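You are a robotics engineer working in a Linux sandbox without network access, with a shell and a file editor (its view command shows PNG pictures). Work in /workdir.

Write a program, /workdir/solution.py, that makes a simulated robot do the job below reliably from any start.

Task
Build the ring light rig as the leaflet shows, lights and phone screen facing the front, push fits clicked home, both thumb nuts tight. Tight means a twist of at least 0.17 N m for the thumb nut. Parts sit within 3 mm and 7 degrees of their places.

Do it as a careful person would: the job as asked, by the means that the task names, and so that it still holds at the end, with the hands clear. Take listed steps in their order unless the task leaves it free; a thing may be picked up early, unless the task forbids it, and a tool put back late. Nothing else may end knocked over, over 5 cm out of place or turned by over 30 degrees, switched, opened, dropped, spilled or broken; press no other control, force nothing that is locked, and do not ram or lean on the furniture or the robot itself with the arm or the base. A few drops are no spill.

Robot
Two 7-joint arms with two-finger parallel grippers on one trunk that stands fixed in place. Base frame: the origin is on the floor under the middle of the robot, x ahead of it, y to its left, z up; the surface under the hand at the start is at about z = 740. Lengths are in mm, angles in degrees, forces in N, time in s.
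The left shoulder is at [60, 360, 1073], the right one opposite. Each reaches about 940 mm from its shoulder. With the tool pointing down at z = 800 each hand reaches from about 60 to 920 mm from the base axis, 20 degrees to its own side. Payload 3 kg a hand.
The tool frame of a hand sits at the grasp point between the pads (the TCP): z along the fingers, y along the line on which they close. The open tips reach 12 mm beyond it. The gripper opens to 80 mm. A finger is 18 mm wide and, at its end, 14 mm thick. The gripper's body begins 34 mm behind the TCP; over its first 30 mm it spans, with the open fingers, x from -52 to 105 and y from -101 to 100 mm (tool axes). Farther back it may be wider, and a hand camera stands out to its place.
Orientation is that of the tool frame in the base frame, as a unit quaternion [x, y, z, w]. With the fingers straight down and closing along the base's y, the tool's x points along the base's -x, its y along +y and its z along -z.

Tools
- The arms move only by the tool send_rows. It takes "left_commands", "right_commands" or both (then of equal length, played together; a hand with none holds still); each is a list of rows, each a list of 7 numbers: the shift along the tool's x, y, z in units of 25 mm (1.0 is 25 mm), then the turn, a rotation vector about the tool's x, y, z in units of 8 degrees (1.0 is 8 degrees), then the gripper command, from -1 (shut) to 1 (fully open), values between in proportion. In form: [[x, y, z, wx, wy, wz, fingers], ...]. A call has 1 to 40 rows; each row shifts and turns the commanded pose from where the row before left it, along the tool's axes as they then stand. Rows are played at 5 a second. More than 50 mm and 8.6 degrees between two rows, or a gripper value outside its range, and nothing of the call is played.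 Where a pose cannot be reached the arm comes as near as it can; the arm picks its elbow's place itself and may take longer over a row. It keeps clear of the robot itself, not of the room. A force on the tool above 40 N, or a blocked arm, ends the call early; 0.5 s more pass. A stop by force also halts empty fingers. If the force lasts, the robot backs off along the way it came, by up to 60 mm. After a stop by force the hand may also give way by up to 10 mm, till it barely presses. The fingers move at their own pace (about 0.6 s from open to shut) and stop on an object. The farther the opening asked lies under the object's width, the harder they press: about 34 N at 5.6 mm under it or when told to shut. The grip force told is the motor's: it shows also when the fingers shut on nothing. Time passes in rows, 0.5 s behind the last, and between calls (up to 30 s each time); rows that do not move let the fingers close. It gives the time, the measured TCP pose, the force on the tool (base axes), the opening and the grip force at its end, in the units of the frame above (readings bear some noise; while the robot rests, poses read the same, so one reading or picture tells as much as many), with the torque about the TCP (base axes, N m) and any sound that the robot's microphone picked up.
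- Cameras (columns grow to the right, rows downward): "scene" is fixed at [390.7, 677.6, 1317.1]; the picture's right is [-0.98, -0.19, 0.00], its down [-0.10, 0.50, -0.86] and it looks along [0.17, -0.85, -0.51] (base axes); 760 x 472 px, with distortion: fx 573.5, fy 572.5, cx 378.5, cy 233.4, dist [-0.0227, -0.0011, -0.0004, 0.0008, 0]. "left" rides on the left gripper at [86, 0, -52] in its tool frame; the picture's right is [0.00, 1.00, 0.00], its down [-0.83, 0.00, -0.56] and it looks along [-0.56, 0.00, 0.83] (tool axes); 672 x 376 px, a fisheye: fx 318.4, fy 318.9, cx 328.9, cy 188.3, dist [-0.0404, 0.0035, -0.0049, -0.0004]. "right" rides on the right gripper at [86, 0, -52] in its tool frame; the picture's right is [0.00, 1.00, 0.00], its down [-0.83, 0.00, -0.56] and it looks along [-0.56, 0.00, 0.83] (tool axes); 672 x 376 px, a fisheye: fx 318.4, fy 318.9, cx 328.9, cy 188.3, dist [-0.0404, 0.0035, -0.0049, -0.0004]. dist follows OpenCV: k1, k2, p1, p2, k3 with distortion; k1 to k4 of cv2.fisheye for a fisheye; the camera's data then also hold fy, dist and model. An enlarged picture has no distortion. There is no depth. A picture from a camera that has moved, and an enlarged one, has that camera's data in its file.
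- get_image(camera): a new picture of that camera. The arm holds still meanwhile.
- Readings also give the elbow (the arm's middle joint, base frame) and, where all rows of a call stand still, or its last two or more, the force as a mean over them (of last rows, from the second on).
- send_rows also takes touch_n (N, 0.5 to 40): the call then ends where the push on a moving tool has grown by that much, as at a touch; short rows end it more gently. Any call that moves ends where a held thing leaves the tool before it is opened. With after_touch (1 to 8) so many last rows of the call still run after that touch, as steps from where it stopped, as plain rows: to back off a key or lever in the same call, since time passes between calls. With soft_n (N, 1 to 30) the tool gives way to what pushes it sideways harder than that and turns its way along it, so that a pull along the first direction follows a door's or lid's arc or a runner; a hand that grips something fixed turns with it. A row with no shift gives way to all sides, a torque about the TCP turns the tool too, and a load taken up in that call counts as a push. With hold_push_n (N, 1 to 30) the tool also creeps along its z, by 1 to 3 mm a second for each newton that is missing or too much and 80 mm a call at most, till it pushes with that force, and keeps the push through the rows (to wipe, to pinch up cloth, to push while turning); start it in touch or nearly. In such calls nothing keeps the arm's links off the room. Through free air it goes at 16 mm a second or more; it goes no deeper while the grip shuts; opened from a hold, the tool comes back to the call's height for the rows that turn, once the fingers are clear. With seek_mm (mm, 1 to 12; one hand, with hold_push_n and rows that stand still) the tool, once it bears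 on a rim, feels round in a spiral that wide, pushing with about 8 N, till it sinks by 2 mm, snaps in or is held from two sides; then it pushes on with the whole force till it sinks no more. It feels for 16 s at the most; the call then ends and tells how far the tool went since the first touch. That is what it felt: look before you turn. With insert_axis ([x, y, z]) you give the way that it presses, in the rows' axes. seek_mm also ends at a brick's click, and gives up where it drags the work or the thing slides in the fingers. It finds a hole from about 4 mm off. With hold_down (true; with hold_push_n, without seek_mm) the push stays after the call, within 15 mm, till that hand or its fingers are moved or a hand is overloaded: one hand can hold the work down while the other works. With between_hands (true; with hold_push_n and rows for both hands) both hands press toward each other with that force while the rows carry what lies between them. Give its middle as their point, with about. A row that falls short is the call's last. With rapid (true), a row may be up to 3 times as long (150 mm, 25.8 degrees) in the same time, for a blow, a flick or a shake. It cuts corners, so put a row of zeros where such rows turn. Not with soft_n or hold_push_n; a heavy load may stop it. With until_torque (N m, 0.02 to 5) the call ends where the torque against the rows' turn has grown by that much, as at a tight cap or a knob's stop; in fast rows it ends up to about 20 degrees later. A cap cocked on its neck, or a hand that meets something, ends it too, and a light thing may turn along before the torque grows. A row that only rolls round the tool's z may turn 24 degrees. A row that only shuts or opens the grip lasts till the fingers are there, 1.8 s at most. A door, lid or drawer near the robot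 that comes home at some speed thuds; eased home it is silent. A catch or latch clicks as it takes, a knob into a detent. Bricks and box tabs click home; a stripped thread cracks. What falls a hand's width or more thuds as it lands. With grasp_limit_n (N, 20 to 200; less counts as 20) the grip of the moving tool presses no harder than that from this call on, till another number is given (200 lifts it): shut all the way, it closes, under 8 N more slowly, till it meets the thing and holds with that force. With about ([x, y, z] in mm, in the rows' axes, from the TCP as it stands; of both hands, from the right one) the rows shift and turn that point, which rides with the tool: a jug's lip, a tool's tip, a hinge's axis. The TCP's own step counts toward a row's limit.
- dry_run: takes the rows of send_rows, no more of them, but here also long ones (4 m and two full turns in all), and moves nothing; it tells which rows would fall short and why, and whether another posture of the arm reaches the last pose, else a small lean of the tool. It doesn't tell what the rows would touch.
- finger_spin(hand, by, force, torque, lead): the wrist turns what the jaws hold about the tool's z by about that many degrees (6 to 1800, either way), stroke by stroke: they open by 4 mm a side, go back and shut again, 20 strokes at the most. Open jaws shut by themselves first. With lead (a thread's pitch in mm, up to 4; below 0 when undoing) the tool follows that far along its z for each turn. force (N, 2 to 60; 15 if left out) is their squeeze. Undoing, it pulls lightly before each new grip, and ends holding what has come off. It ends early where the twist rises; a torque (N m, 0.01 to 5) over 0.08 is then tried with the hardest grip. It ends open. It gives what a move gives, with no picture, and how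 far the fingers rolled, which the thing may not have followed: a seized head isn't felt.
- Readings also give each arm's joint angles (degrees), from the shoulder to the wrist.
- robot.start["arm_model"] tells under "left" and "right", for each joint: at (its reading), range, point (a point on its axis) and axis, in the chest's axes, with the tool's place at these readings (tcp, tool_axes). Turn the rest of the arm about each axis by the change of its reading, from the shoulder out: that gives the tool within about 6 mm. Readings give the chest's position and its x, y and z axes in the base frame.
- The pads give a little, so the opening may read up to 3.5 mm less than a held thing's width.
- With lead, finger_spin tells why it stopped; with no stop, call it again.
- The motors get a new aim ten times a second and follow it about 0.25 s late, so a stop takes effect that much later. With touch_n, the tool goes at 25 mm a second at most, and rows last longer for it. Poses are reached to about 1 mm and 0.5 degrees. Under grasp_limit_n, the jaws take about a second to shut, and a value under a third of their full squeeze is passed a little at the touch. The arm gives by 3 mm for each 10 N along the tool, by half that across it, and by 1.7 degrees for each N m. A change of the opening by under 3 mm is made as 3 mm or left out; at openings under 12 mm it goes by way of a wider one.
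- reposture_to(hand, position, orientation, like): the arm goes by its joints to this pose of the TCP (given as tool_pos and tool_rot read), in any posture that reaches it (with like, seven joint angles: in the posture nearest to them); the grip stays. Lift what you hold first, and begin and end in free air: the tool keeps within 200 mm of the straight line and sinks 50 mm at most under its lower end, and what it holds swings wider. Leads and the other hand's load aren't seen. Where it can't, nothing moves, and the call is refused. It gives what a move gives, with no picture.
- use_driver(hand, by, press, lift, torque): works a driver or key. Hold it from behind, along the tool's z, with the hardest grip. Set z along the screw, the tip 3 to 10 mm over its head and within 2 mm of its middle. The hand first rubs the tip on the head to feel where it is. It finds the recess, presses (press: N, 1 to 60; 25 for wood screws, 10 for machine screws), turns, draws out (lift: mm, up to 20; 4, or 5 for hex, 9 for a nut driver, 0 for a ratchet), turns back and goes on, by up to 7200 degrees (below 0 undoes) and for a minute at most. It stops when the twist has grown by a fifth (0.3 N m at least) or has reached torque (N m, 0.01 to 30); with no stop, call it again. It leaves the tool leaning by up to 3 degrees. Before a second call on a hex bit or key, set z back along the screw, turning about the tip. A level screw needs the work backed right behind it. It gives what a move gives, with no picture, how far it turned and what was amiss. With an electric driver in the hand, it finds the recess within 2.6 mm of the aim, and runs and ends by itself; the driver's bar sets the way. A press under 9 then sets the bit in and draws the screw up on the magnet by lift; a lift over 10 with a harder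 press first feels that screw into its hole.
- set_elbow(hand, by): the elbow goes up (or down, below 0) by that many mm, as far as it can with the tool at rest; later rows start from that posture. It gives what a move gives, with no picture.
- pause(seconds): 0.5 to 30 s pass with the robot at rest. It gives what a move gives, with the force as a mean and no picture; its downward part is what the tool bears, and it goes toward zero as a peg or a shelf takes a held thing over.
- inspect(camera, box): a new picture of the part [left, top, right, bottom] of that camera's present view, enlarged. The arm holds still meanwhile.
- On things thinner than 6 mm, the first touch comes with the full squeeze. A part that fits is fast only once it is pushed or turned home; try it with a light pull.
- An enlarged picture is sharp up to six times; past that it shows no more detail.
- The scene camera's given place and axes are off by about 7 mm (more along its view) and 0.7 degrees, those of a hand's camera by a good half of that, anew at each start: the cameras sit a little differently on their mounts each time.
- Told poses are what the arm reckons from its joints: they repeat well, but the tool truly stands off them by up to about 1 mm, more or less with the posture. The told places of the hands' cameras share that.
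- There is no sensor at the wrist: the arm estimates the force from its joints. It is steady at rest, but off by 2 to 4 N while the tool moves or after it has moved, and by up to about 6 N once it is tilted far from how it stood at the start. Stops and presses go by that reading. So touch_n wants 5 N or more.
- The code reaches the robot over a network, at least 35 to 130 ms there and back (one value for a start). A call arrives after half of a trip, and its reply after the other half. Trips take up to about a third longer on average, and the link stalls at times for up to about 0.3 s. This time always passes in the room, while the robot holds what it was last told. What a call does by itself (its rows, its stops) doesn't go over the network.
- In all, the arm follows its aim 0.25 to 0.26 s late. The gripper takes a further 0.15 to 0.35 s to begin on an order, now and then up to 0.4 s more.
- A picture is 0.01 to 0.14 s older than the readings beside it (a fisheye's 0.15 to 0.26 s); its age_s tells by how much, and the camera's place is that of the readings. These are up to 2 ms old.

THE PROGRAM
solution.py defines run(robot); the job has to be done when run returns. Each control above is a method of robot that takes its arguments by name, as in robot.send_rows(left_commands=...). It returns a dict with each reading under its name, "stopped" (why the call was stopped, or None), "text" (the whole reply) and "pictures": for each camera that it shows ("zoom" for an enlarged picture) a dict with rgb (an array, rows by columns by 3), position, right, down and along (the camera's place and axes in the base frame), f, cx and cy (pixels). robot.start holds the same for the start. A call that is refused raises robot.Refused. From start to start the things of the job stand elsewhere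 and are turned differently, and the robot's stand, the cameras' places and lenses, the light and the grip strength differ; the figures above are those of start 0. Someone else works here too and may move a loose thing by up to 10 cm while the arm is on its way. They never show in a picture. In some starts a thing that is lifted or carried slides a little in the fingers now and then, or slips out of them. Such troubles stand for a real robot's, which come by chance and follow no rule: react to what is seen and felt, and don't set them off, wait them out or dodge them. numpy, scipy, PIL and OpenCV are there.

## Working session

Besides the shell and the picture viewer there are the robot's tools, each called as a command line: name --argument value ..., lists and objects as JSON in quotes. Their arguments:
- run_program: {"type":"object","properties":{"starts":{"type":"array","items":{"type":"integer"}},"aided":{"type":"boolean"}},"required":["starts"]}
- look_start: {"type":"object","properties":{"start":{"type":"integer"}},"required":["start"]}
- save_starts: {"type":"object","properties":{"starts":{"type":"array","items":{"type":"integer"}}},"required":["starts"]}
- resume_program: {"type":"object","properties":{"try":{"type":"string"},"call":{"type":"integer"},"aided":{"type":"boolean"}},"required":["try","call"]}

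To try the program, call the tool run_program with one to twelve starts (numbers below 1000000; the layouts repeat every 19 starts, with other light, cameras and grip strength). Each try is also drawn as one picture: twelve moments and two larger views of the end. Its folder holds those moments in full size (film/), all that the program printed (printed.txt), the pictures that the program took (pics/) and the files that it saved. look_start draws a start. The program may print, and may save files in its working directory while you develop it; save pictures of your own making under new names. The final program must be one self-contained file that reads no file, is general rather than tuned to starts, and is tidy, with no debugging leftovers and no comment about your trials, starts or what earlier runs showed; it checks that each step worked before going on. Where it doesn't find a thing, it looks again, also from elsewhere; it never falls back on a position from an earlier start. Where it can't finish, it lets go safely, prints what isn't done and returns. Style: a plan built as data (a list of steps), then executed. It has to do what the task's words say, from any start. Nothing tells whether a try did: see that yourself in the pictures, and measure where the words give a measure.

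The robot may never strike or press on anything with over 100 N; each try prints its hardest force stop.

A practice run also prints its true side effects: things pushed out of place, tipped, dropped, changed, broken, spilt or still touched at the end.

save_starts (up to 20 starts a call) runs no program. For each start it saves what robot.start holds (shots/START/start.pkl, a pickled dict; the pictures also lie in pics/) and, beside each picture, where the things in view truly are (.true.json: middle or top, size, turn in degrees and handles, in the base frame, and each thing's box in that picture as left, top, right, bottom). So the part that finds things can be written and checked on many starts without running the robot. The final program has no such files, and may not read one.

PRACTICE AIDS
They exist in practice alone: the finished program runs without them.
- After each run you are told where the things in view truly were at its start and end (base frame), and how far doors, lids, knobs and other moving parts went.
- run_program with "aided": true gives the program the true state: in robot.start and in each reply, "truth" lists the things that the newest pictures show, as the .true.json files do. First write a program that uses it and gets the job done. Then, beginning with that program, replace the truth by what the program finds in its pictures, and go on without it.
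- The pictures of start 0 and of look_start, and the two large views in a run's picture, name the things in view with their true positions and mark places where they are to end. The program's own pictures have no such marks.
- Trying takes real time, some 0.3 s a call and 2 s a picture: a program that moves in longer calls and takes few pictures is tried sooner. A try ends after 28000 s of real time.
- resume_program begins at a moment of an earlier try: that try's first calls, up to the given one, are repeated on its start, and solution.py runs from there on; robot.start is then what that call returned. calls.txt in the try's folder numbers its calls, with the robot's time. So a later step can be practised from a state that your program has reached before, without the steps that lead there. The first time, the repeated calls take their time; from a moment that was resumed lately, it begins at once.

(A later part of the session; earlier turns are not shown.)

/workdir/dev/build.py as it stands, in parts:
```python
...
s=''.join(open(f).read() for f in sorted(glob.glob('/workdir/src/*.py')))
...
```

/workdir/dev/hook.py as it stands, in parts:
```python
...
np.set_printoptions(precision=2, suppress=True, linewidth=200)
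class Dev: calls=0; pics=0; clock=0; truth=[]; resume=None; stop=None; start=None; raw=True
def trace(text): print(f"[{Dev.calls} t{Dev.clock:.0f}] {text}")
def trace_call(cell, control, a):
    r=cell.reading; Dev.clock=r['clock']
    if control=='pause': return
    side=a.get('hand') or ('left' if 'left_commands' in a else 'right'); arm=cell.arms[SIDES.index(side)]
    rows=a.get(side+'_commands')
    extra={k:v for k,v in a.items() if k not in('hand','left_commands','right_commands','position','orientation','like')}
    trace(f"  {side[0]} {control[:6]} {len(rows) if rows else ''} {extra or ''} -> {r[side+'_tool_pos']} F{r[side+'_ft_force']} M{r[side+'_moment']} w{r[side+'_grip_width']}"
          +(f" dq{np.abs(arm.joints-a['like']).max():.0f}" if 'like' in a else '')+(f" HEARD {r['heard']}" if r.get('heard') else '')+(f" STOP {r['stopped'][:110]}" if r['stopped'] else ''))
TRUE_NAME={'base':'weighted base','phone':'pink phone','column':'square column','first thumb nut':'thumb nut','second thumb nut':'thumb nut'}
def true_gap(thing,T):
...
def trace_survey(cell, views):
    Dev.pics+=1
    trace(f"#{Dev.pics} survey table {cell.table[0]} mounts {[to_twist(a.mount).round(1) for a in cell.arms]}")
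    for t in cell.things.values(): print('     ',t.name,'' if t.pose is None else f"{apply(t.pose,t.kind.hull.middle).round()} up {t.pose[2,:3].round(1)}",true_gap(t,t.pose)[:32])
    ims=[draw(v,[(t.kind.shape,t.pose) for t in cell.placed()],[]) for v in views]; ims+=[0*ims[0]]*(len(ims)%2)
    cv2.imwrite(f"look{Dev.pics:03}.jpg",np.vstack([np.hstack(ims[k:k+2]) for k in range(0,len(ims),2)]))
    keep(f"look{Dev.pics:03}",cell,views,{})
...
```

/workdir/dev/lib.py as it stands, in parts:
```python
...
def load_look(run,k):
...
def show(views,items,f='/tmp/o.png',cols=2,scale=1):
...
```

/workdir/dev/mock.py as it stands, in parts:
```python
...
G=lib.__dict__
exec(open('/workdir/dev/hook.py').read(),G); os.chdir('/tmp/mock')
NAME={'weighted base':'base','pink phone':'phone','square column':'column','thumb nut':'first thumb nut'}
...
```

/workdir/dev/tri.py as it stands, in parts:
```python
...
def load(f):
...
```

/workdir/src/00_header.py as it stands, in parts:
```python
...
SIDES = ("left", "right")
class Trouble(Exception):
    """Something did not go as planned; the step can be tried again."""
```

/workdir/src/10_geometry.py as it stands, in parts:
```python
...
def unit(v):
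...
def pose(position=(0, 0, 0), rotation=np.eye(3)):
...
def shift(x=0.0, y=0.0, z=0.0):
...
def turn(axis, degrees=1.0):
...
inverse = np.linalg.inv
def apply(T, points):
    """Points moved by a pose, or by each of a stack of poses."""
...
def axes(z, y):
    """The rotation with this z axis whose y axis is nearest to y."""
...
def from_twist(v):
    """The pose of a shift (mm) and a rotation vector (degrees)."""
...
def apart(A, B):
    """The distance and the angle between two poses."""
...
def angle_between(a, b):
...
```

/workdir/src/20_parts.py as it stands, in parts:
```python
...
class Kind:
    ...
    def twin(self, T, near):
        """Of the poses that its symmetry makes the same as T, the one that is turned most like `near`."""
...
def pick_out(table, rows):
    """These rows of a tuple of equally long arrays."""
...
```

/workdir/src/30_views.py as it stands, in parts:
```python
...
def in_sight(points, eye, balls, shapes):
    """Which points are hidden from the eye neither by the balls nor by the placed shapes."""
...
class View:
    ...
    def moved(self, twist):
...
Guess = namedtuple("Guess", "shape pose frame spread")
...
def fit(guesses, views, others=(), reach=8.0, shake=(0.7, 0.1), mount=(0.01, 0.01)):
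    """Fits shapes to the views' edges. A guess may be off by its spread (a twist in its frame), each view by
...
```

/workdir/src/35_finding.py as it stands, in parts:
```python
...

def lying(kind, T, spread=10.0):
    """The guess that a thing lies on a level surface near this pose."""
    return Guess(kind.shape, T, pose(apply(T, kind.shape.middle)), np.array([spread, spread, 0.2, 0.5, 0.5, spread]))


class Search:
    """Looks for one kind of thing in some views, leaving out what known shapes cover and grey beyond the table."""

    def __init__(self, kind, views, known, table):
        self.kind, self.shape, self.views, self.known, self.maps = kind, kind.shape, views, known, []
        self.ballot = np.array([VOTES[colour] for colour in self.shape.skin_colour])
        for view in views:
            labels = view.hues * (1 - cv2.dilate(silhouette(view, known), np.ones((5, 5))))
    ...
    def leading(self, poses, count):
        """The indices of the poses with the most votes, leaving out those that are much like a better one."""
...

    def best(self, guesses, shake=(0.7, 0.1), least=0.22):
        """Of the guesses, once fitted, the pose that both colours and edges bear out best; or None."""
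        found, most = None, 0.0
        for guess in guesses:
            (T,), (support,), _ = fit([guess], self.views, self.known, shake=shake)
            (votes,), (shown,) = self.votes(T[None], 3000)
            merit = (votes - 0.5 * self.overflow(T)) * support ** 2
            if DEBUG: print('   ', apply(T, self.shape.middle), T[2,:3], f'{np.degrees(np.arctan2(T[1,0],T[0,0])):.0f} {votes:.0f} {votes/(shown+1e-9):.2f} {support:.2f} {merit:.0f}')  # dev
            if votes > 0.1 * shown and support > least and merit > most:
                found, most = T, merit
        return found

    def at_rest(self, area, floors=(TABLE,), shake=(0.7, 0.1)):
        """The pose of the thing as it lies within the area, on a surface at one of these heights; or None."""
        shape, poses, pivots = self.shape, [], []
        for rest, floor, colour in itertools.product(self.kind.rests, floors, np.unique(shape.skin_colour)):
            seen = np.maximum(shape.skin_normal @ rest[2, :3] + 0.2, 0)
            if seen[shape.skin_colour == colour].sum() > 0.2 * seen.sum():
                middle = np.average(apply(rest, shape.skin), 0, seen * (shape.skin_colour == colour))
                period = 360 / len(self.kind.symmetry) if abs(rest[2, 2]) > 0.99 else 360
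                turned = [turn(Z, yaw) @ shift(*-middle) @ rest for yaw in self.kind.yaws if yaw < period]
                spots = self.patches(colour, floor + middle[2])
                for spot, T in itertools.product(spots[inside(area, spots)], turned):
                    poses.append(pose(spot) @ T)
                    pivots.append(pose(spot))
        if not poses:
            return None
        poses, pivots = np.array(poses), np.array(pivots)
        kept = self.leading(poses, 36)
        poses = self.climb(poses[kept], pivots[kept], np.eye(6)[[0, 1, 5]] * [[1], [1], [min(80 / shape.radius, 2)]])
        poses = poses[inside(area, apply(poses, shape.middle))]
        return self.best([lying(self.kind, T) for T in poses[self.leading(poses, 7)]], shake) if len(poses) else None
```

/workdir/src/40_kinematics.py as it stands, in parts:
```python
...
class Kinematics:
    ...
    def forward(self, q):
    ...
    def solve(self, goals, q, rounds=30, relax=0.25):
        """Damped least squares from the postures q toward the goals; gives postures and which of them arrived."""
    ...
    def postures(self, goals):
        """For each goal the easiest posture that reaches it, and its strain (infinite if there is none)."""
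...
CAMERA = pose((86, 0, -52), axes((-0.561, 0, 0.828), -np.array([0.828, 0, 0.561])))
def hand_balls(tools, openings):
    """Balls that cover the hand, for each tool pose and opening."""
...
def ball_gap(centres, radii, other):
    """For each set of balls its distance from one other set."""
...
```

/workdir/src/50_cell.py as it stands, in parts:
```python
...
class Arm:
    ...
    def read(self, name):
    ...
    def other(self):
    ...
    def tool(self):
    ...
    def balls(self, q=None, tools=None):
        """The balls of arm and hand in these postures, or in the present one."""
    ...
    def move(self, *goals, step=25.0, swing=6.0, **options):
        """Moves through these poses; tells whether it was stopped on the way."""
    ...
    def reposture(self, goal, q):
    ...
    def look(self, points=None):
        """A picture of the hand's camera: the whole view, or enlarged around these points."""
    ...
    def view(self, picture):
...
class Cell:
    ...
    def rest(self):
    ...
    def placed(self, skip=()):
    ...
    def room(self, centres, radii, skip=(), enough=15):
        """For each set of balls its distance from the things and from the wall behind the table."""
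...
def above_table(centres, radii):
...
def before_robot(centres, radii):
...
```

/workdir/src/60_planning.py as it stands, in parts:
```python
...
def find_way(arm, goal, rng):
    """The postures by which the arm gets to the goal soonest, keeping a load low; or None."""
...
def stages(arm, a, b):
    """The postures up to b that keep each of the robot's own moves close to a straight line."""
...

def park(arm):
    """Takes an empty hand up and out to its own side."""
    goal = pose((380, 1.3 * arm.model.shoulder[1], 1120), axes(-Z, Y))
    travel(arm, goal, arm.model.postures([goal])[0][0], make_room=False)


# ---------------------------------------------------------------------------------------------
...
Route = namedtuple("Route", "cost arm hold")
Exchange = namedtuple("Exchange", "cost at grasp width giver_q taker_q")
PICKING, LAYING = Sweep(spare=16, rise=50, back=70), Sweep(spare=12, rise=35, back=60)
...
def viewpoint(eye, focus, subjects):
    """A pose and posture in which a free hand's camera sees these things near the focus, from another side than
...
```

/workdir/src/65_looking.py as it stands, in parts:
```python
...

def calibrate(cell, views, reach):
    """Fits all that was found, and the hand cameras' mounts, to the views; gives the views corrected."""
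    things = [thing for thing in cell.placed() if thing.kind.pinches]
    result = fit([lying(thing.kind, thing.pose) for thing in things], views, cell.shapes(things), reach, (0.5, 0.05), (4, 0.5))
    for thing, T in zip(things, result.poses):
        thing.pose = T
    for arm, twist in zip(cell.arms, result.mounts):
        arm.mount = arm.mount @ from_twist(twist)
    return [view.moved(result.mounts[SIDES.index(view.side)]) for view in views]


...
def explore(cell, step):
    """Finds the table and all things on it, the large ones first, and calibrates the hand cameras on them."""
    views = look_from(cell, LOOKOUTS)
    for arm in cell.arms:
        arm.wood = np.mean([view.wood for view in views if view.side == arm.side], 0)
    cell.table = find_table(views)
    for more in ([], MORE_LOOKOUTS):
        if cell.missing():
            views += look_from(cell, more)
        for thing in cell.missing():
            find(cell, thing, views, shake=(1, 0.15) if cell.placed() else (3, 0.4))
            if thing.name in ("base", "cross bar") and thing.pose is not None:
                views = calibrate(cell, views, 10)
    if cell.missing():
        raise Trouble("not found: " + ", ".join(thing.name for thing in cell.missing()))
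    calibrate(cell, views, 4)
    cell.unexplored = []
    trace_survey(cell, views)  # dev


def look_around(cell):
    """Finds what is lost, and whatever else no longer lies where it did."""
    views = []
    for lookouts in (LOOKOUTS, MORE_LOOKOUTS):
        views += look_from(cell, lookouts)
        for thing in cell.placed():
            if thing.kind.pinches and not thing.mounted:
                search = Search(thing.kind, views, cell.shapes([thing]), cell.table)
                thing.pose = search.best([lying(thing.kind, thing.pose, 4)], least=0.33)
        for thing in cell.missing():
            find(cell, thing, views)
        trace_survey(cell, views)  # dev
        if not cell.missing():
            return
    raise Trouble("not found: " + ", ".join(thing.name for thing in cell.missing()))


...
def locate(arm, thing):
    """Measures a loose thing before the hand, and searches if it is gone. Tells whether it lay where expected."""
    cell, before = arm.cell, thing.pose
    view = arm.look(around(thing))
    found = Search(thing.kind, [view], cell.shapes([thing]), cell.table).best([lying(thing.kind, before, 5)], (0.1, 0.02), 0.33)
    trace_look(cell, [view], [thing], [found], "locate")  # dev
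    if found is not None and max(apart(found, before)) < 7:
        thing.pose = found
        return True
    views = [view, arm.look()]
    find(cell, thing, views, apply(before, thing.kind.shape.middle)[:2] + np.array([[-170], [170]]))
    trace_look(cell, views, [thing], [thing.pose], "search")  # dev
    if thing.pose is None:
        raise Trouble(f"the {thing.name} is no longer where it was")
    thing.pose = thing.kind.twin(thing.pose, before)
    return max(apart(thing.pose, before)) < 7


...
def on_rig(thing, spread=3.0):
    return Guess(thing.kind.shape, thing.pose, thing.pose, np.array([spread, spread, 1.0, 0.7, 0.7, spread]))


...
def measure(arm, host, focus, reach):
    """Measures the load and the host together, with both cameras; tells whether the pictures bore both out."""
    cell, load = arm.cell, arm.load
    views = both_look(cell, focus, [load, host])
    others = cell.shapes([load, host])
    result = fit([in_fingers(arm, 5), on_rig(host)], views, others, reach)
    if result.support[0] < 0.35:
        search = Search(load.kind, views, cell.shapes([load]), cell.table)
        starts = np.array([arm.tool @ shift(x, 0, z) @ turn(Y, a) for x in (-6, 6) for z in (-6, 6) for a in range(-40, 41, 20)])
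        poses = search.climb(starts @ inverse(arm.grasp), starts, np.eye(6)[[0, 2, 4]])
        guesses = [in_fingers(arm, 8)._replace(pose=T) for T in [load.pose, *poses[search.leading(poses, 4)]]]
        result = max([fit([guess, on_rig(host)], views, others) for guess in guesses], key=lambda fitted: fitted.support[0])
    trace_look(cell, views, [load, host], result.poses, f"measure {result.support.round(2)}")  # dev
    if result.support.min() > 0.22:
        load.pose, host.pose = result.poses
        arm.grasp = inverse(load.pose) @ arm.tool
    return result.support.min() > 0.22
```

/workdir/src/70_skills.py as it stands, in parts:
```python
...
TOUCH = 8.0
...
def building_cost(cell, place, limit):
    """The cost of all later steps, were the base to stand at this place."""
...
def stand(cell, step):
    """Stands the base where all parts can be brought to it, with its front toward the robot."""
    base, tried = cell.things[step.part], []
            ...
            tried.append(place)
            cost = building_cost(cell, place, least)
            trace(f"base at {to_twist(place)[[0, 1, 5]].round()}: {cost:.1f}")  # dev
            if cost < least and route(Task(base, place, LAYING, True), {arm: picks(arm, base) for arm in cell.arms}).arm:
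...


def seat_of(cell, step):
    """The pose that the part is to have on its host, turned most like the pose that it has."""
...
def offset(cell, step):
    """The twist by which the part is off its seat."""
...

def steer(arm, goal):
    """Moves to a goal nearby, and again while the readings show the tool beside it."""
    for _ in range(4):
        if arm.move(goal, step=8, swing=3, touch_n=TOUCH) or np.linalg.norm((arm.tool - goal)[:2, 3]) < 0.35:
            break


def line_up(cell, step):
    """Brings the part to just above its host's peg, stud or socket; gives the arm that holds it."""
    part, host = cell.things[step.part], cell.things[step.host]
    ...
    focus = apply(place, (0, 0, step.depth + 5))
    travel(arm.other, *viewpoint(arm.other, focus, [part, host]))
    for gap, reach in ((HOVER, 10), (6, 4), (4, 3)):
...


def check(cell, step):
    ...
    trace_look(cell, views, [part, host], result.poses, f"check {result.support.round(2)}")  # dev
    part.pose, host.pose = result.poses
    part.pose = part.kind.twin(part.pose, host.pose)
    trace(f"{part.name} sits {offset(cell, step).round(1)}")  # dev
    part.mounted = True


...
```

```bash
cd /workdir && cat > dev/sub.py <<'EOF'
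import re
def sub(f,a,b):
    f='/workdir/'+f; s=open(f).read(); assert s.count(a)==1,(f,s.count(a),a); open(f,'w').write(s.replace(a,b))
def put(f,name,text):
    """replaces a top-level def/class (or appends it)"""
    f='/workdir/'+f; s=open(f).read(); text=text.strip('\n')+'\n\n\n' if text.strip() else ''
    m=re.search(rf'^(def|class) {name}\b.*?(?=^\S|\Z)',s,re.S|re.M)
    open(f,'w').write(s[:m.start()]+text+s[m.end():] if m else s+text)
EOF
cd dev && python3 - <<'EOF'
from sub import *
put('src/60_planning.py','viewpoint','''
def vantages(eye, focus, elevations, distances):
    """The poses from which a free hand's camera faces the focus, its present one among them if it does."""
    cell, busy = eye.cell, eye.other.balls()
    tools = [eye.tool] * bool(angle_between(apply(inverse(eye.tool @ CAMERA), focus), Z) < 18)
    for azimuth, elevation, far in itertools.product(range(0, 360, 20), elevations, distances):
        outward = (turn(Z, azimuth) @ turn(Y, -elevation))[:3, 0]
        camera = pose(focus + far * outward, axes(-outward, Z))
        tools += [camera @ turn(Z, roll) @ inverse(CAMERA) for roll in (0, 50, -50, 100, -100, 180)]
    tools = np.array(tools)
    hand = hand_balls(tools, eye.width)
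    tools = tools[np.min([cell.room(*hand, enough=40), above_table(*hand), before_robot(*hand), ball_gap(*hand, busy) - 20], 0) > 30]
    q, strain = eye.model.postures(tools)
    links = eye.model.balls(q)
    free = np.min([cell.room(*links, enough=40), above_table(*links), ball_gap(*links, busy) - 20], 0)
    found = Vantages(tools, (tools @ CAMERA)[:, :3, 3], q, strain + np.linalg.norm(q - eye.joints, axis=1) / 150)
    return pick_out(found, (free > 30) & np.isfinite(strain))


def take_up(eye, found, cost):
    """Takes a camera to the cheapest of some vantages that it can get to."""
    cost = found.cost + cost
    for _ in range(min(6, len(cost))):
        best = np.argmin(cost)
        if reach_for(eye, found.tool[best], found.q[best]):
            return
        cost = cost + 5 * (np.linalg.norm(found.q - found.q[best], axis=1) < 70)
    raise Trouble(f"the {eye.side} camera finds no place to look from")


def watch(eye, focus, subjects):
    """Takes a free hand's camera to where it sees these things near the focus, from another side than the other
    hand's camera does."""
    found, busy = vantages(eye, focus, (12, 28, 48), (220, 320, 450)), eye.other.balls()
    first, shapes = unit((eye.other.tool @ CAMERA)[:3, 3] - focus), eye.cell.shapes()
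    cost = np.linalg.norm(found.camera - focus, axis=1) / 200 + 1 / (1.01 - (unit(found.camera - focus) @ first) ** 2)
    cameras, which = np.unique(found.camera.round(), axis=0, return_inverse=True)
    for thing in subjects:
        points = apply(thing.pose, thing.kind.hull.skin + thing.kind.hull.skin_normal)
        points = points[np.argsort(np.linalg.norm(points - focus, axis=1))[:300]]
        seen = np.array([in_sight(points[::max(1, len(points) // 40)], camera, busy, shapes).mean() for camera in cameras])
        cost -= 1.5 * np.log(0.01 + seen[which])
    take_up(eye, found, cost)
''')
sub('src/60_planning.py','Exchange = namedtuple(','Vantages = namedtuple("Vantages", "tool camera q cost")\nExchange = namedtuple(')
put('src/60_planning.py','travel','''
def reach_for(arm, goal, q, tries=2):
    """Takes the tool to the goal, in a posture like q, if a way there is clear of everything; tells whether."""
    q, rng = arm.model.solve(goal[None], q, 12, relax=0.0)[0][0], np.random.default_rng(0)
    if max(apart(arm.tool, goal)) < 1.5 and np.abs(q - arm.joints).max() < 25:
        return True
    for _ in range(tries):
        way = find_way(arm, q, rng)
        if way is not None:
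            for via in [stage for a, b in zip(way, way[1:]) for stage in stages(arm, a, b)][:-1]:
                arm.reposture(arm.model.forward(via)[0], via)
            arm.reposture(goal, q)
            return True
    return False


def travel(arm, goal, q):
    """Takes the tool to the goal, in a posture like q; the other hand makes room if it has to."""
    if not reach_for(arm, goal, q, tries=1):
        if not arm.other.load:
            park(arm.other)
        if not reach_for(arm, goal, q, tries=4):
            raise Trouble(f"the {arm.side} arm finds no clear way")
''')
put('src/60_planning.py','park','''
def park(arm):
    """Takes an empty hand up and out to its own side; tells whether it got there."""
    goal = pose((380, 1.3 * arm.model.shoulder[1], 1120), axes(-Z, Y))
    return reach_for(arm, goal, arm.model.postures([goal])[0][0], tries=4)
''')
sub('src/70_skills.py','travel(arm.other, *viewpoint(arm.other, focus, [part, host]))','watch(arm.other, focus, [part, host])')
put('src/35_finding.py','lying','''
def lying(kind, T, spread=10.0):
    """The guess that a thing lies on a level surface near this pose."""
    tilt = min(10 / kind.shape.radius, 0.5)
    return Guess(kind.shape, T, pose(apply(T, kind.shape.middle)), np.array([spread, spread, 0.1, tilt, tilt, spread]))


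def levelled(T, before, about=(0, 0, 0)):
    """The pose `before`, shifted over the table and turned about the vertical to be most like T."""
    R, (x, y, _), pivot = T[:3, :3] @ before[:3, :3].T, apply(T, about), apply(before, about)
    return shift(x, y, pivot[2]) @ turn(Z, np.degrees(np.arctan2(R[1, 0] - R[0, 1], R[0, 0] + R[1, 1]))) @ pose(-pivot) @ before
''')
sub('src/35_finding.py',"""        return self.best([lying(self.kind, T) for T in poses[self.leading(poses, 7)]], shake) if len(poses) else None""",
"""        return self.best(poses[self.leading(poses, 7)], 10, shake) if len(poses) else None""")
sub('src/35_finding.py','''    def best(self, guesses, shake=(0.7, 0.1), least=0.22):
        """Of the guesses, once fitted, the pose that both colours and edges bear out best; or None."""
        found, most = None, 0.0
        for guess in guesses:
            (T,), (support,), _ = fit([guess], self.views, self.known, shake=shake)
''','''    def best(self, poses, spread, shake=(0.7, 0.1), least=0.22):
        """Of these resting poses, once fitted, the one that both colours and edges bear out best; or None."""
        found, most = None, 0.0
        for start in poses:
            (T,), (support,), _ = fit([lying(self.kind, start, spread)], self.views, self.known, shake=shake)
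            T = levelled(T, start, self.shape.middle)
''')
sub('src/65_looking.py','search.best([lying(thing.kind, thing.pose, 4)], least=0.33)','search.best([thing.pose], 4, least=0.33)')
sub('src/65_looking.py','.best([lying(thing.kind, before, 5)], (0.1, 0.02), 0.33)','.best([before], 5, (0.5, 0.05), 0.33)')
put('src/65_looking.py','calibrate','''
def calibrate(cell, views, reach, spread=10.0):
    """Fits all that was found, and the hand cameras' mounts, to the views; gives the views corrected."""
    things = [thing for thing in cell.placed() if thing.kind.pinches]
    guesses = [lying(thing.kind, thing.pose, spread) for thing in things]
    result = fit(guesses, views, cell.shapes(things), reach, (0.5, 0.05), (4, 0.5))
    for thing, T in zip(things, result.poses):
        thing.pose = levelled(T, thing.pose, thing.kind.shape.middle)
    for arm, twist in zip(cell.arms, result.mounts):
        arm.mount = arm.mount @ from_twist(twist)
    return [view.moved(result.mounts[SIDES.index(view.side)]) for view in views]


def close_looks(eye, landmark):
    """Two pictures from near above a thing, with the camera turned differently."""
    views = []
    for _ in range(2):
        found = vantages(eye, apply(landmark.pose, landmark.kind.shape.middle), (55, 75), (190, 230))
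        across = (found.tool @ CAMERA)[:, :3, 0]
        take_up(eye, found, found.camera[:, 2] / 100 + sum(4 * across @ view.camera[:3, 0] for view in views))
        views.append(eye.look())
    return views
''')
sub('src/65_looking.py','''    calibrate(cell, views, 4)
    cell.unexplored = []
    trace_survey(cell, views)  # dev
''','''    calibrate(cell, views, 4)
    cell.unexplored = []
    trace_survey(cell, views)  # dev
    views = []
    for eye, landmark in zip(cell.arms, ("cross bar", "base")):
        views += close_looks(eye, cell.things[landmark])
    calibrate(cell, views, 8, spread=2.0)
    trace_survey(cell, views)  # dev
''')
sub('src/65_looking.py','np.array([spread, spread, 1.0, 0.7, 0.7, spread]))','np.array([spread, spread, 0.5, 0.3, 0.3, spread]))')
sub('src/65_looking.py','''        load.pose, host.pose = result.poses
''','''        load.pose, host.pose = result.poses[0], levelled(result.poses[1], host.pose, apply(inverse(host.pose), focus))
''')
put('src/70_skills.py','steer','''
def steer(arm, goal):
    """Moves to a goal nearby, and once more if the readings at rest show the tool beside it."""
    for _ in range(2):
        stopped = arm.move(goal, step=8, swing=3, touch_n=TOUCH)
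        arm.cell.rest()
        if stopped or np.linalg.norm((arm.tool - goal)[:2, 3]) < 0.5:
            break
''')
sub('src/70_skills.py','''    part.pose, host.pose = result.poses
    part.pose = part.kind.twin(part.pose, host.pose)
    trace(f"{part.name} sits {offset(cell, step).round(1)}")  # dev
''','''    part.pose, host.pose = result.poses[0], levelled(result.poses[1], host.pose)
    part.pose = part.kind.twin(part.pose, host.pose)
    trace(f"{part.name} sits {offset(cell, step).round(1)}")  # dev
    part.pose = levelled(part.pose, seat_of(cell, step))
''')
sub('src/70_skills.py',"cost = building_cost(cell, place, least)\n","cost = ((place[1, 3] + 120) / 80) ** 2\n            cost += building_cost(cell, place, least - cost)\n")
sub('dev/hook.py','''def trace(text): print(f"[{Dev.calls} t{Dev.clock:.0f}] {text}")''','''def trace(text): print(f"[{Dev.calls} t{Dev.clock:.0f}] {text}",file=Dev.log or open('trace.txt','a'),flush=True)
def print(*a,**k):
    import builtins; builtins.print(*a,**k)
    if not k and not Dev.log: trace('PRINT '+' '.join(map(str,a)))''')
sub('dev/hook.py','raw=True','raw=True; log=None')
sub('dev/hook.py',"""    for t in cell.things.values(): print('     ',t.name,'' if t.pose is None else f"{apply(t.pose,t.kind.hull.middle).round()} up {t.pose[2,:3].round(1)}",true_gap(t,t.pose)[:32])""",
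"""    trace('; '.join(t.name[:9]+' '+(true_gap(t,t.pose).split('(')[0][9:] or ('NONE' if t.pose is None else str(apply(t.pose,t.kind.hull.middle).round()))) for t in cell.things.values()))""")
sub('dev/hook.py',"""r['stopped'][:110]""","""r['stopped'].replace('the force on the tool changed by as much as was asked','touch').split('; the commanded')[0].replace('stopped in ','')[:150]""")
sub('dev/mock.py',"os.chdir('/tmp/mock')","os.chdir('/tmp/mock'); Dev.log=sys.stdout")
EOF
cd .. && python3 dev/build.py dev
```

```text
2002 lines
```

run_program --starts '[1]' --aided true

```text
start 1: the program ran to its end; ended at 820 s after 398 calls; force stops 1, the hardest at 40 N; side effects: none; picture: runs/014_start1/film.png
truly, at the start (base frame, mm): weighted base middle [706.0, -244.0, 761.0], turned 64.0 degrees; cross bar middle [702.0, -45.0, 756.0], turned 177.0 degrees; microphone holder middle [451.0, -159.0, 756.0], turned -106.0 degrees; fill light middle [499.0, 124.0, 766.0], turned -102.0 degrees; pink phone middle [676.0, -448.0, 823.0], turned -61.0 degrees; square column middle [573.0, -419.0, 802.0], turned -123.0 degrees; thumb nut middle [552.0, -213.0, 748.0], turned 33.0 degrees; thumb nut middle [555.0, -323.0, 748.0], turned -131.0 degrees; microphone middle [473.0, 12.0, 751.0], turned 21.0 degrees; foam windshield middle [769.0, 124.0, 758.0], turned -164.0 degrees; ring light middle [741.0, -602.0, 752.0], turned -90.0 degrees; phone cradle middle [515.0, -550.0, 753.0], turned -62.0 degrees; phone rest middle [676.0, -448.0, 755.0], turned -61.0 degrees
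truly, at the end (base frame, mm): weighted base middle [732.0, -221.0, 761.0], turned -107.0 degrees; cross bar middle [718.0, -217.0, 866.0], turned -107.0 degrees; microphone holder middle [770.0, -129.0, 878.0], turned -107.0 degrees; fill light middle [712.0, -323.0, 888.0], turned -107.0 degrees; pink phone middle [676.0, -448.0, 823.0], turned -61.0 degrees; square column middle [741.0, -224.0, 822.0], turned -107.0 degrees; thumb nut middle [762.0, -157.0, 876.0], turned 62.0 degrees; thumb nut middle [721.0, -291.0, 882.0], turned -127.0 degrees; microphone middle [777.0, -105.0, 905.0], turned 126.0 degrees; foam windshield middle [767.0, 138.0, 758.0], turned 113.0 degrees; ring light middle [741.0, -602.0, 752.0], turned -90.0 degrees; phone cradle middle [515.0, -550.0, 753.0], turned -62.0 degrees; leaflet middle [995.0, -247.0, 873.0], turned -89.0 degrees; phone rest middle [676.0, -448.0, 755.0], turned -61.0 degrees
foam windshield: the foam windshield could not be picked up
foam windshield: the foam windshield could not be picked up
foam windshield: the foam windshield could not be picked up
Not done: foam windshield
```

```bash
cd /workdir && grep -v -E "repost" runs/014_start1/trace.txt | sed -E "s/\(z \[[^)]*\)//g; s/\{'touch_n': ([0-9.]+)\}/T\1/" | cut -c1-230 | awk '/step 2 col/{p=1} /step 6 /{p=0} NR<5||p' | head -90
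```

```text
[0 t0] ===== step 0 table (cpu 1)
[18 t31] #1 survey table [ 400. -895.] mounts [array([-0.8, -0.4,  1.4, -0.2, -0. , -0.2]), array([ 2.6, -0.3,  0.5, -0.3,  0.2,  0.4])]
[18 t31] base [0.1 0.8 0. ] ; leaflet [ 997. -247.  872.]; ring ligh [ 1.3 -1.   0. ] ; cross bar [-0.5  1.4 -0.5] ; phone [ 0.9 -0.5  0. ] ; microphon [-0.7  0.9  0. ] ; phone cra [-0.2 -0.7 -0.2] ; fill ligh [-1.3  2.4  0. ] ; m
[32 t76] #2 survey table [ 400. -895.] mounts [array([-1.5, -2.2,  4.8, -0.3, -0.1, -0.1]), array([ 1.9, -0.8,  1.6, -0.3,  0.2,  0.5])]
[49 t136] ===== step 2 column (cpu 79)
[51 t140]   r send_r 1  -> [572.9, -419.7, 914.7] F[0.6, 1.2, 0.5] M[-0.05, -0.02, -0.1] w30.0
[53 t141] #5 locate: column [ 573.8 -418.8  802. ] vs truth [0.8 0.2 0. ] 
[54 t145]   r send_r 4 T8.0 -> [574.1, -418.9, 845.2] F[0.4, -0.8, -0.7] M[0.1, -0.09, -0.01] w30.0
[55 t147]   r send_r 1  -> [574.1, -418.8, 845.2] F[0.5, -0.9, -0.7] M[0.12, -0.09, 0.0] w13.9
[56 t148]   r send_r 6  -> [574.0, -418.1, 894.9] F[1.2, -0.4, -1.7] M[0.06, 0.07, -0.07] w13.9
[62 t156] #6 measure [0.66 0.54]: column [ 739.8 -221.2  874.2] vs truth [-0.2  0.8  0.2] ; base [ 729.7 -218.7  761.4] vs truth [-0.3  1.3  0.4] 
[62 t156] column off [ 0.3  0.1 52.2  0.2 -0.1 -0.4]
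[63 t158]   r send_r 4 T8.0 -> [740.6, -221.8, 892.6] F[-0.3, -0.3, -0.1] M[0.08, 0.03, -0.08] w13.9
[65 t160]   r send_r 1 T8.0 -> [739.2, -222.5, 892.6] F[-0.4, -0.5, -0.6] M[0.04, 0.03, -0.05] w13.9
[68 t161] #7 measure [0.69 0.49]: column [ 738.7 -221.8  849.8] vs truth [-0.3  1.2  0.8] ; base [ 729.2 -218.5  761.6] vs truth [-0.8  1.5  0.6] 
[68 t161] column off [-0.8 -0.3 27.8 -0.3  0.1  0.4]
[69 t162]   r send_r 1 T8.0 -> [739.8, -221.3, 889.2] F[-0.2, -0.7, -1.8] M[0.09, -0.11, -0.09] w13.9
[71 t164]   r send_r 1 T8.0 -> [739.7, -221.3, 889.2] F[-0.2, -0.7, -2.0] M[0.12, -0.1, -0.08] w13.9
[73 t170]   r send_r 22 T8.0 -> [740.5, -222.2, 866.5] F[-0.7, 0.9, -1.7] M[-0.08, -0.1, -0.1] w13.9 STOP row 20 (right hand): touch
[73 t170] lowered [ 0.1 -0.7  1.9  0.1 -0.  -0.1]
[74 t174]   r send_r 24 T30 -> [740.4, -223.0, 865.2] F[-0.7, -1.1, -2.5] M[0.09, -0.2, -0.09] w13.9 HEARD snap STOP row 16 (right hand): touch
[74 t174] pushed [-0.5 -1.2  0.6 -0.1 -0.2 -0.1]
[75 t175]   r send_r 1  -> [739.3, -222.1, 865.3] F[0.1, -0.7, -3.0] M[0.14, -0.09, -0.05] w26.1
[76 t177]   r send_r 5  -> [739.7, -222.2, 924.7] F[1.0, 1.4, -0.3] M[-0.12, 0.01, -0.02] w26.1
[79 t178] #8 check [0.66 0.77]: column [ 740.  -222.   822.8] vs truth [-0.   1.   0.8] ; base [ 730.2 -219.4  761. ] vs truth [ 0.2  0.6 -0. ] 
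[79 t178] column sits [-0.2 -0.1  0.8  0.   0.2  0. ]
[79 t178] ===== step 3 cross bar (cpu 81)
[84 t187]   r send_r 1  -> [673.1, -66.9, 825.9] F[0.2, -0.4, -0.3] M[0.08, -0.07, -0.05] w52.1
[86 t188] #9 locate: cross bar [702.2 -44.5 755.5] vs truth [ 0.2  0.5 -0.5] 
[87 t192]   r send_r 4 T8.0 -> [673.0, -66.9, 756.1] F[-0.5, 0.1, -1.1] M[0.02, -0.2, -0.01] w52.1
[88 t193]   r send_r 1  -> [673.0, -66.9, 756.3] F[0.1, 0.0, -0.6] M[0.16, -0.17, 0.0] w35.6
[89 t195]   r send_r 6  -> [672.6, -66.9, 805.3] F[0.1, -0.1, -3.6] M[0.05, -0.04, -0.17] w35.6
[96 t206] #10 measure [0.62 0.65]: cross bar [ 717.1 -215.3  929.2] vs truth [0.1 0.7 0.2] ; column [ 739.9 -222.1  822.3] vs truth [-0.1  0.9  0.3] 
[96 t206] cross bar off [-0.5 -0.3 63.3 -0.7 -0.   0. ]
[97 t208]   r send_r 3 T8.0 -> [732.1, -249.3, 907.0] F[-2.1, -1.6, -2.6] M[0.13, -0.36, 0.0] w35.6
[100 t209] #11 measure [0.58 0.61]: cross bar [ 717.  -216.2  905.8] vs truth [ 1.   0.8 -0.2] ; column [ 739.9 -222.   822.2] vs truth [-0.1  1.   0.2] 
[100 t209] cross bar off [ 0.5  0.2 40.2 -0.1  0.3 -0. ]
[101 t210]   r send_r 1 T8.0 -> [732.4, -248.7, 902.9] F[-1.3, -1.9, -2.1] M[0.19, -0.17, 0.06] w35.6
[103 t217]   r send_r 30 T8.0 -> [732.5, -249.3, 866.8] F[0.9, 1.4, -1.3] M[-0.1, 0.12, 0.05] w35.6 STOP row 29 (right hand): touch
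[103 t217] lowered [ 0.1  0.5 -0.   0.2  0.1  0.1]
[104 t219]   r send_r 1  -> [732.5, -249.2, 866.8] F[1.3, 1.0, -1.4] M[-0.04, 0.07, 0.0] w47.5
[105 t220]   r send_r 5  -> [732.0, -248.3, 927.2] F[1.8, -0.4, -1.1] M[0.13, 0.14, -0.01] w47.5
[108 t221] #12 check [0.6  0.64]: cross bar [ 717.4 -216.4  865.7] vs truth [ 0.4  0.6 -0.3] ; column [ 740.2 -222.5  822.3] vs truth [0.2 0.5 0.3] 
[108 t221] cross bar sits [ 0.5  0.4 -0.  -0.3  0.1  0. ]
[108 t221] ===== step 4 microphone holder (cpu 83)
[111 t226]   r send_r 1  -> [455.9, -133.8, 835.5] F[0.7, 0.6, -0.8] M[0.04, 0.02, -0.06] w47.5
[113 t227] #13 locate: microphone holder [ 451.2 -158.7  756. ] vs truth [0.2 0.3 0. ] 
[114 t231]   r send_r 4 T8.0 -> [458.4, -134.7, 764.0] F[0.4, -0.7, -0.5] M[0.12, -0.04, -0.07] w47.5
[115 t232]   r send_r 1  -> [458.4, -134.7, 763.9] F[0.5, -0.6, -0.3] M[0.15, -0.04, -0.05] w27.7
[116 t234]   r send_r 6  -> [458.6, -134.5, 813.7] F[-0.6, 0.2, -0.9] M[0.01, -0.18, -0.14] w27.7
[125 t248] #14 measure [0.68 0.45]: microphone holder [ 768.  -126.3  926.4] vs truth [ 0.  -0.3  0.4] ; cross bar [ 716.9 -215.7  865.5] vs truth [-0.1  1.3 -0.5] 
[125 t248] microphone holder off [ 0.5  0.4 48.4 -0.3  0.5  0.3]
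[126 t250]   r send_r 3 T8.0 -> [774.4, -100.9, 911.0] F[0.8, -1.4, -0.8] M[0.19, 0.0, 0.01] w27.7
[129 t251] #15 measure [0.61 0.48]: microphone holder [ 768.1 -126.   903.1] vs truth [ 0.1 -0.   0.1] ; cross bar [ 717.1 -216.   865.4] vs truth [ 0.1  1.  -0.6] 
[129 t251] microphone holder off [-0.   0.1 25.4  0.1 -0.   0.4]
[130 t252]   r send_r 1 T8.0 -> [774.3, -101.3, 906.9] F[0.4, -1.9, 1.1] M[0.22, -0.04, 0.01] w27.7
[132 t254]   r send_r 1 T8.0 -> [774.3, -101.4, 906.8] F[0.5, -1.9, 1.0] M[0.24, -0.04, 0.02] w27.7
[134 t259]   r send_r 20 T8.0 -> [774.6, -100.3, 880.8] F[-0.2, -0.7, 6.0] M[-0.21, 0.1, 0.01] w27.7
[134 t259] lowered [-0.6 -0.4 -4.4 -0.1 -0.5  0. ]
[135 t261]   r send_r 1  -> [774.3, -100.2, 880.5] F[0.9, -0.9, -0.1] M[0.13, -0.07, 0.03] w39.6
[136 t262]   r send_r 5  -> [774.9, -101.2, 937.9] F[0.2, -0.4, -1.9] M[-0.03, -0.2, 0.03] w39.6
[139 t263] #16 check [0.62 0.47]: microphone holder [ 767.8 -125.   873.2] vs truth [ 0.8 -0.   0.2] ; cross bar [ 718.  -215.4  864.6] vs truth [ 1.   0.6 -1.4] 
[139 t263] microphone holder sits [ 0.6 -0.3 -3.1  0.3 -2.7 -0.8]
[139 t263] ===== step 5 fill light (cpu 84)
[143 t271]   r send_r 1  -> [493.4, 111.7, 846.1] F[0.1, 0.0, 0.3] M[0.09, -0.04, -0.1] w42.6
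[145 t272] #17 locate: fill light [499.2 125.2 766. ] vs truth [0.2 1.2 0. ] 
[146 t276]   r send_r 4 T8.0 -> [495.4, 109.6, 776.1] F[-0.1, -0.9, -0.3] M[0.01, -0.13, -0.09] w42.6
[147 t278]   r send_r 1  -> [495.5, 109.5, 776.0] F[-0.5, -1.1, -0.7] M[0.09, -0.12, -0.06] w26.1
[148 t280]   r send_r 6  -> [495.3, 108.9, 825.3] F[-0.5, 0.1, -1.5] M[0.04, -0.05, -0.08] w26.1
[155 t288] #18 measure [0.65 0.25]: fill light [ 713.7 -321.1  937.2] vs truth [-0.3  0.9 -0.8] ; cross bar [ 717.8 -214.4  866. ] vs truth [ 0.8  1.6 -0. ] 
[155 t288] fill light off [ 0.8 -0.6 48.9 -0.5 -0.1  1. ]
[156 t291]   r send_r 3 T8.0 -> [709.1, -336.4, 923.7] F[1.8, 1.1, -1.1] M[-0.18, 0.01, 0.01] w26.1
[158 t293]   r send_r 1 T8.0 -> [709.2, -335.7, 924.2] F[1.9, 0.7, -0.8] M[-0.18, 0.04, 0.03] w26.1
[161 t294] #19 measure [0.61 0.27]: fill light [ 713.9 -320.9  913.5] vs truth [-0.1  0.1 -0.5] ; cross bar [ 717.1 -213.1  866. ] vs truth [ 0.1  2.9 -0. ] 
[161 t294] fill light off [ 1.6  0.3 25.4 -0.   0.1 -1.1]
[162 t295]   r send_r 1 T8.0 -> [710.3, -334.2, 920.0] F[1.1, -0.9, -0.5] M[0.16, 0.01, 0.06] w26.1
[165 t296] #20 measure [0.6  0.27]: fill light [ 714.7 -319.3  910. ] vs truth [0.7 0.7 0. ] ; cross bar [ 717.9 -215.   865.7] vs truth [ 0.9  1.  -0.3] 
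[165 t296] fill light off [-2.4  0.3 21.9  0.   0.1  0.9]
[166 t298]   r send_r 1 T8.0 -> [709.3, -336.1, 919.3] F[1.8, -0.3, -1.1] M[0.02, 0.19, 0.11] w26.1
[168 t299]   r send_r 1 T8.0 -> [709.1, -336.3, 919.9] F[2.0, -0.2, -0.8] M[0.04, 0.29, 0.11] w26.1
[170 t303]   r send_r 20 T8.0 -> [708.3, -337.5, 911.9] F[0.5, -2.0, 0.7] M[-0.01, 0.23, 0.07] w26.1 STOP row 9 (right hand): touch
[170 t303] lowered [ 1.   0.3 13.9  0.5  0.4  0.2]
[171 t304]   r send_r 1  -> [708.3, -335.6, 911.0] F[2.1, 0.1, -0.4] M[-0.02, 0.09, 0.0] w38.0
[172 t306]   r send_r 5  -> [708.2, -336.5, 971.1] F[0.3, 0.3, -0.5] M[0.06, -0.04, -0.14] w38.0
[175 t307] #21 check [0.28 0.39]: fill light [ 712.6 -324.8  900.1] vs truth [ 0.6 -0.8 17.1] ; cross bar [ 716.8 -216.9  865. ] vs truth [-0.2  0.1 -1. ] 
[175 t307] fill light sits [ 1.1  0.  12.7 -1.3  1.4 -0.5]
```

View /workdir/runs/014_start1/film.png

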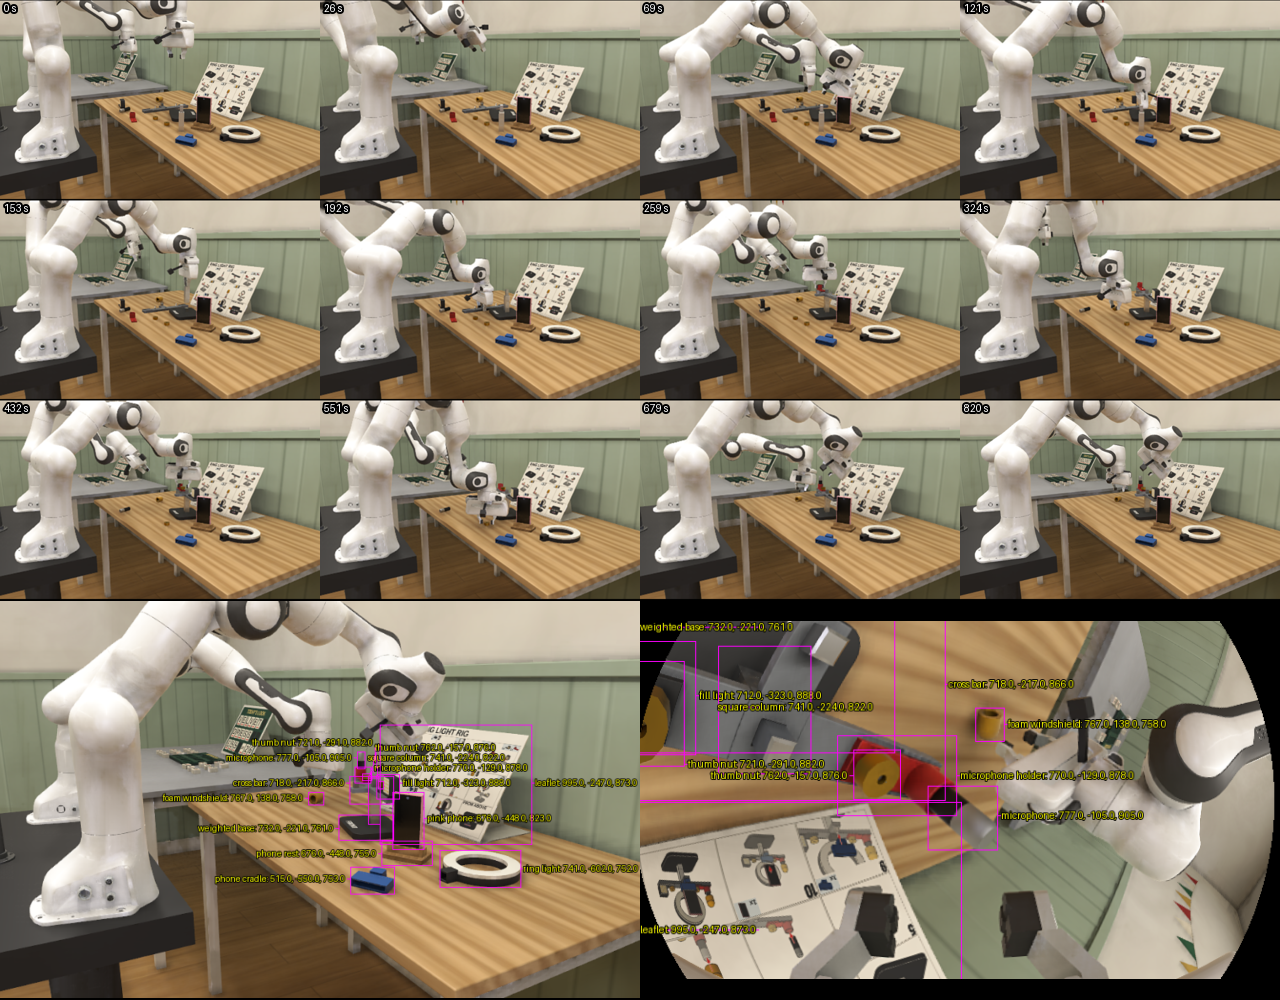

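```bash
cd /workdir && cat > dev/tr.sh <<'EOF'
#!/bin/bash
# tr.sh run from-pattern to-pattern [width]
grep -v -E "repost[^S]*$" /workdir/runs/$1/trace.txt | sed -E "s/\(z \[[^)]*\]( yaw [-0-9.]+ tilt [0-9]+)\)/\1/g; s/\{'touch_n': ([0-9.]+)\}/T\1/; s/ +/ /g; s/, / /g; s/send_r //; s/ \((left|right) hand\)//; s/vs truth/vs/g; s/ t[0-9]+\]/]/" | awk -v a="$2" -v b="$3" '$0~a{p=1} b!=""&&$0~b{p=0} p' | cut -c1-${4:-200}
EOF
chmod +x dev/tr.sh; dev/tr.sh 014_start1 "step 6 " "step 8 " 330 | awk '!s[substr($0,7,60)]++' | head -64
```

```text
[175] ===== step 6 first thumb nut (cpu 86)
[180] r 1 -> [551.9 -212.7 831.4] F[0.8 -0.8 0.5] M[0.07 -0.07 -0.02] w40.9
[182] #22 locate: first thumb nut [ 552.7 -212.5 748. ] vs [0.7 0.5 0. ] yaw 33.0 tilt 0
[183] r 4 T8.0 -> [552.6 -212.7 760.8] F[0.2 0.4 0.6] M[0.04 -0.02 -0.01] w40.9
[184] r 1 -> [552.5 -212.7 760.7] F[0.3 0.5 0.7] M[0.03 -0.03 0.0] w26.1
[185] r 6 -> [551.8 -212.9 809.9] F[-0.1 -0.7 0.2] M[0.1 -0.04 -0.09] w26.1
[192] #23 measure [0.68 0.38]: first thumb nut [ 758.6 -155.9 918.4] vs [ 0.6 0.1 -0.6] yaw 65.0 tilt 0; cross bar [ 716.7 -216.7 866.2] vs [-0.3 0.3 0.2] yaw -106.0 tilt 3
[192] first thumb nut off [ 0.9 0.1 42.6 0. 0.3 0. ]
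[193] r 3 T8.0 -> [759.0 -156.6 907.9] F[0.3 0.8 -0.6] M[-0.2 -0.1 0.01] w26.1
[196] #24 measure [0.67 0.39]: first thumb nut [ 759.3 -156.4 894.2] vs [ 0.3 0.6 -0.8] yaw 64.0 tilt 0; cross bar [ 716.9 -216.9 866.1] vs [-0.1 0.1 0.1] yaw -106.0 tilt 3
[196] first thumb nut off [ 0.4 -0.1 18.4 -0.7 -0.2 0. ]
[197] r 1 T8.0 -> [759.5 -156.6 905.5] F[0.6 0.8 -0.8] M[-0.15 -0.02 -0.02] w26.1
[199] r 25 T6 -> [759.1 -155.2 894.8] F[0.6 1.7 0.2] M[0.16 -0.08 0.06] w26.1 STOP row 16: touch
[199] lowered [ 1. -1.1 5.5 -0.1 0.4 0. ]
[200] r finger {'by': 360 'lead': 1.0 'torque': 0.25} -> [759.1 -155.8 894.9] F[0.6 0.2 0.0] M[-0.01 -0.09 0.01] w41.2
[200] clock: 371.4
left_tool_pos: [594.1 -17.1 974.6]
left_tool_rot: [0.318 0.871 -0.128 0.351]
left_ft_force: [-1.0 1.2 -1.1]
left_mean force: [-0.96 1.28 -1.2]
left_moment: [-0.19 -0.03 0.09]
left_grip_width: 79.9
left_finger_force: 0.1
left_joint angles: [18.9 18.8 15.1 130.4 -6.2 -12.1
[201] r finger {'by': 360 'lead': 1.0 'torque': 0.25} -> [759.0 -155.4 894.6] F[-0.8 -1.9 -0.7] M[0.2 -0.16 -0.07] w41.2
[201] clock: 401.7
left_ft_force: [-1.3 1.4 -1.0]
left_mean force: [-1.23 1.46 -0.94]
left_moment: [-0.11 -0.05 0.1]
left_finger_force: 0.2
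[202] r finger {'by': 360 'lead': 1.0 'torque': 0.25} -> [759.7 -156.2 893.8] F[1.2 -1.5 -0.7] M[0.19 0.03 -0.04] w41.2
[202] clock: 431.5
left_tool_pos: [594.1 -17.0 974.6]
left_ft_force: [-2.2 2.4 -0.7]
left_mean force: [-2.09 2.44 -0.75]
left_moment: [-0.08 -0.13 0.13]
left_finger_force: 0.0
left_joint angles: [18.9 18.8 15.1 130.4 -6.2 -12.
[203] r finger {'by': 360 'lead': 1.0 'torque': 0.25} -> [760.1 -156.1 893.1] F[0.6 -0.4 -1.3] M[-0.05 -0.01 -0.06] w41.2
[203] clock: 461.3
left_ft_force: [-2.4 0.8 -1.5]
left_mean force: [-2.32 0.73 -1.53]
left_moment: [-0.1 -0.31 0.22]
[204] r finger {'by': 360 'lead': 1.0 'torque': 0.25} -> [761.9 -155.8 892.7] F[-1.1 -0.3 -0.4] M[0.21 -0.14 -0.05] w41.2
[204] clock: 491.1
left_ft_force: [-0.7 2.0 -1.3]
left_mean force: [-0.77 1.98 -1.28]
left_moment: [-0.19 0.06 0.24]
[205] r finger {'by': 360 'lead': 1.0 'torque': 0.25} -> [762.4 -155.8 891.8] F[-0.5 -1.2 -1.6] M[0.21 -0.14 -0.07] w41.2
[205] clock: 521.0
left_ft_force: [-0.7 1.6 -1.0]
left_mean force: [-0.74 1.56 -1.02]
left_moment: [-0.07 -0.07 -0.08]
left_joint angles: [18.9 18.8 15.1 130.4 -6.2 -12
[206] r finger {'by': 360 'lead': 1.0 'torque': 0.25} -> [762.5 -155.6 892.0] F[-0.5 0.2 -1.3] M[-0.09 -0.17 -0.04] w40.6 STOP the twist at the wrist rose to the torque asked for
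[206] clock: 536.5
left_ft_force: [-2.0 0.6 -1.5]
left_mean force: [-1.96 0.61 -1.46]
left_moment: [0.13 -0.43 0.13]
[207] r 1 -> [762.5 -155.6 892.0] F[-0.5 0.2 -1.3] M[-0.09 -0.17 -0.07] w37.6
[208] r 5 -> [763.9 -155.0 951.8] F[0.2 -0.8 -0.5] M[0.14 -0.1 -0.04] w37.6
[211] #25 check [0.67 0.53]: first thumb nut [ 761.7 -156.1 876.4] vs [-0.3 -0.1 0.4] yaw 54.0 tilt 0; cross bar [ 716.9 -215.3 865.7] vs [-0.1 -0.3 -0.3] yaw -108.0 tilt 0
[211] first thumb nut sits [-0.1 0.2 0.6 0.1 0.3 0. ]
[211] ===== step 7 second thumb nut (cpu 88)
```

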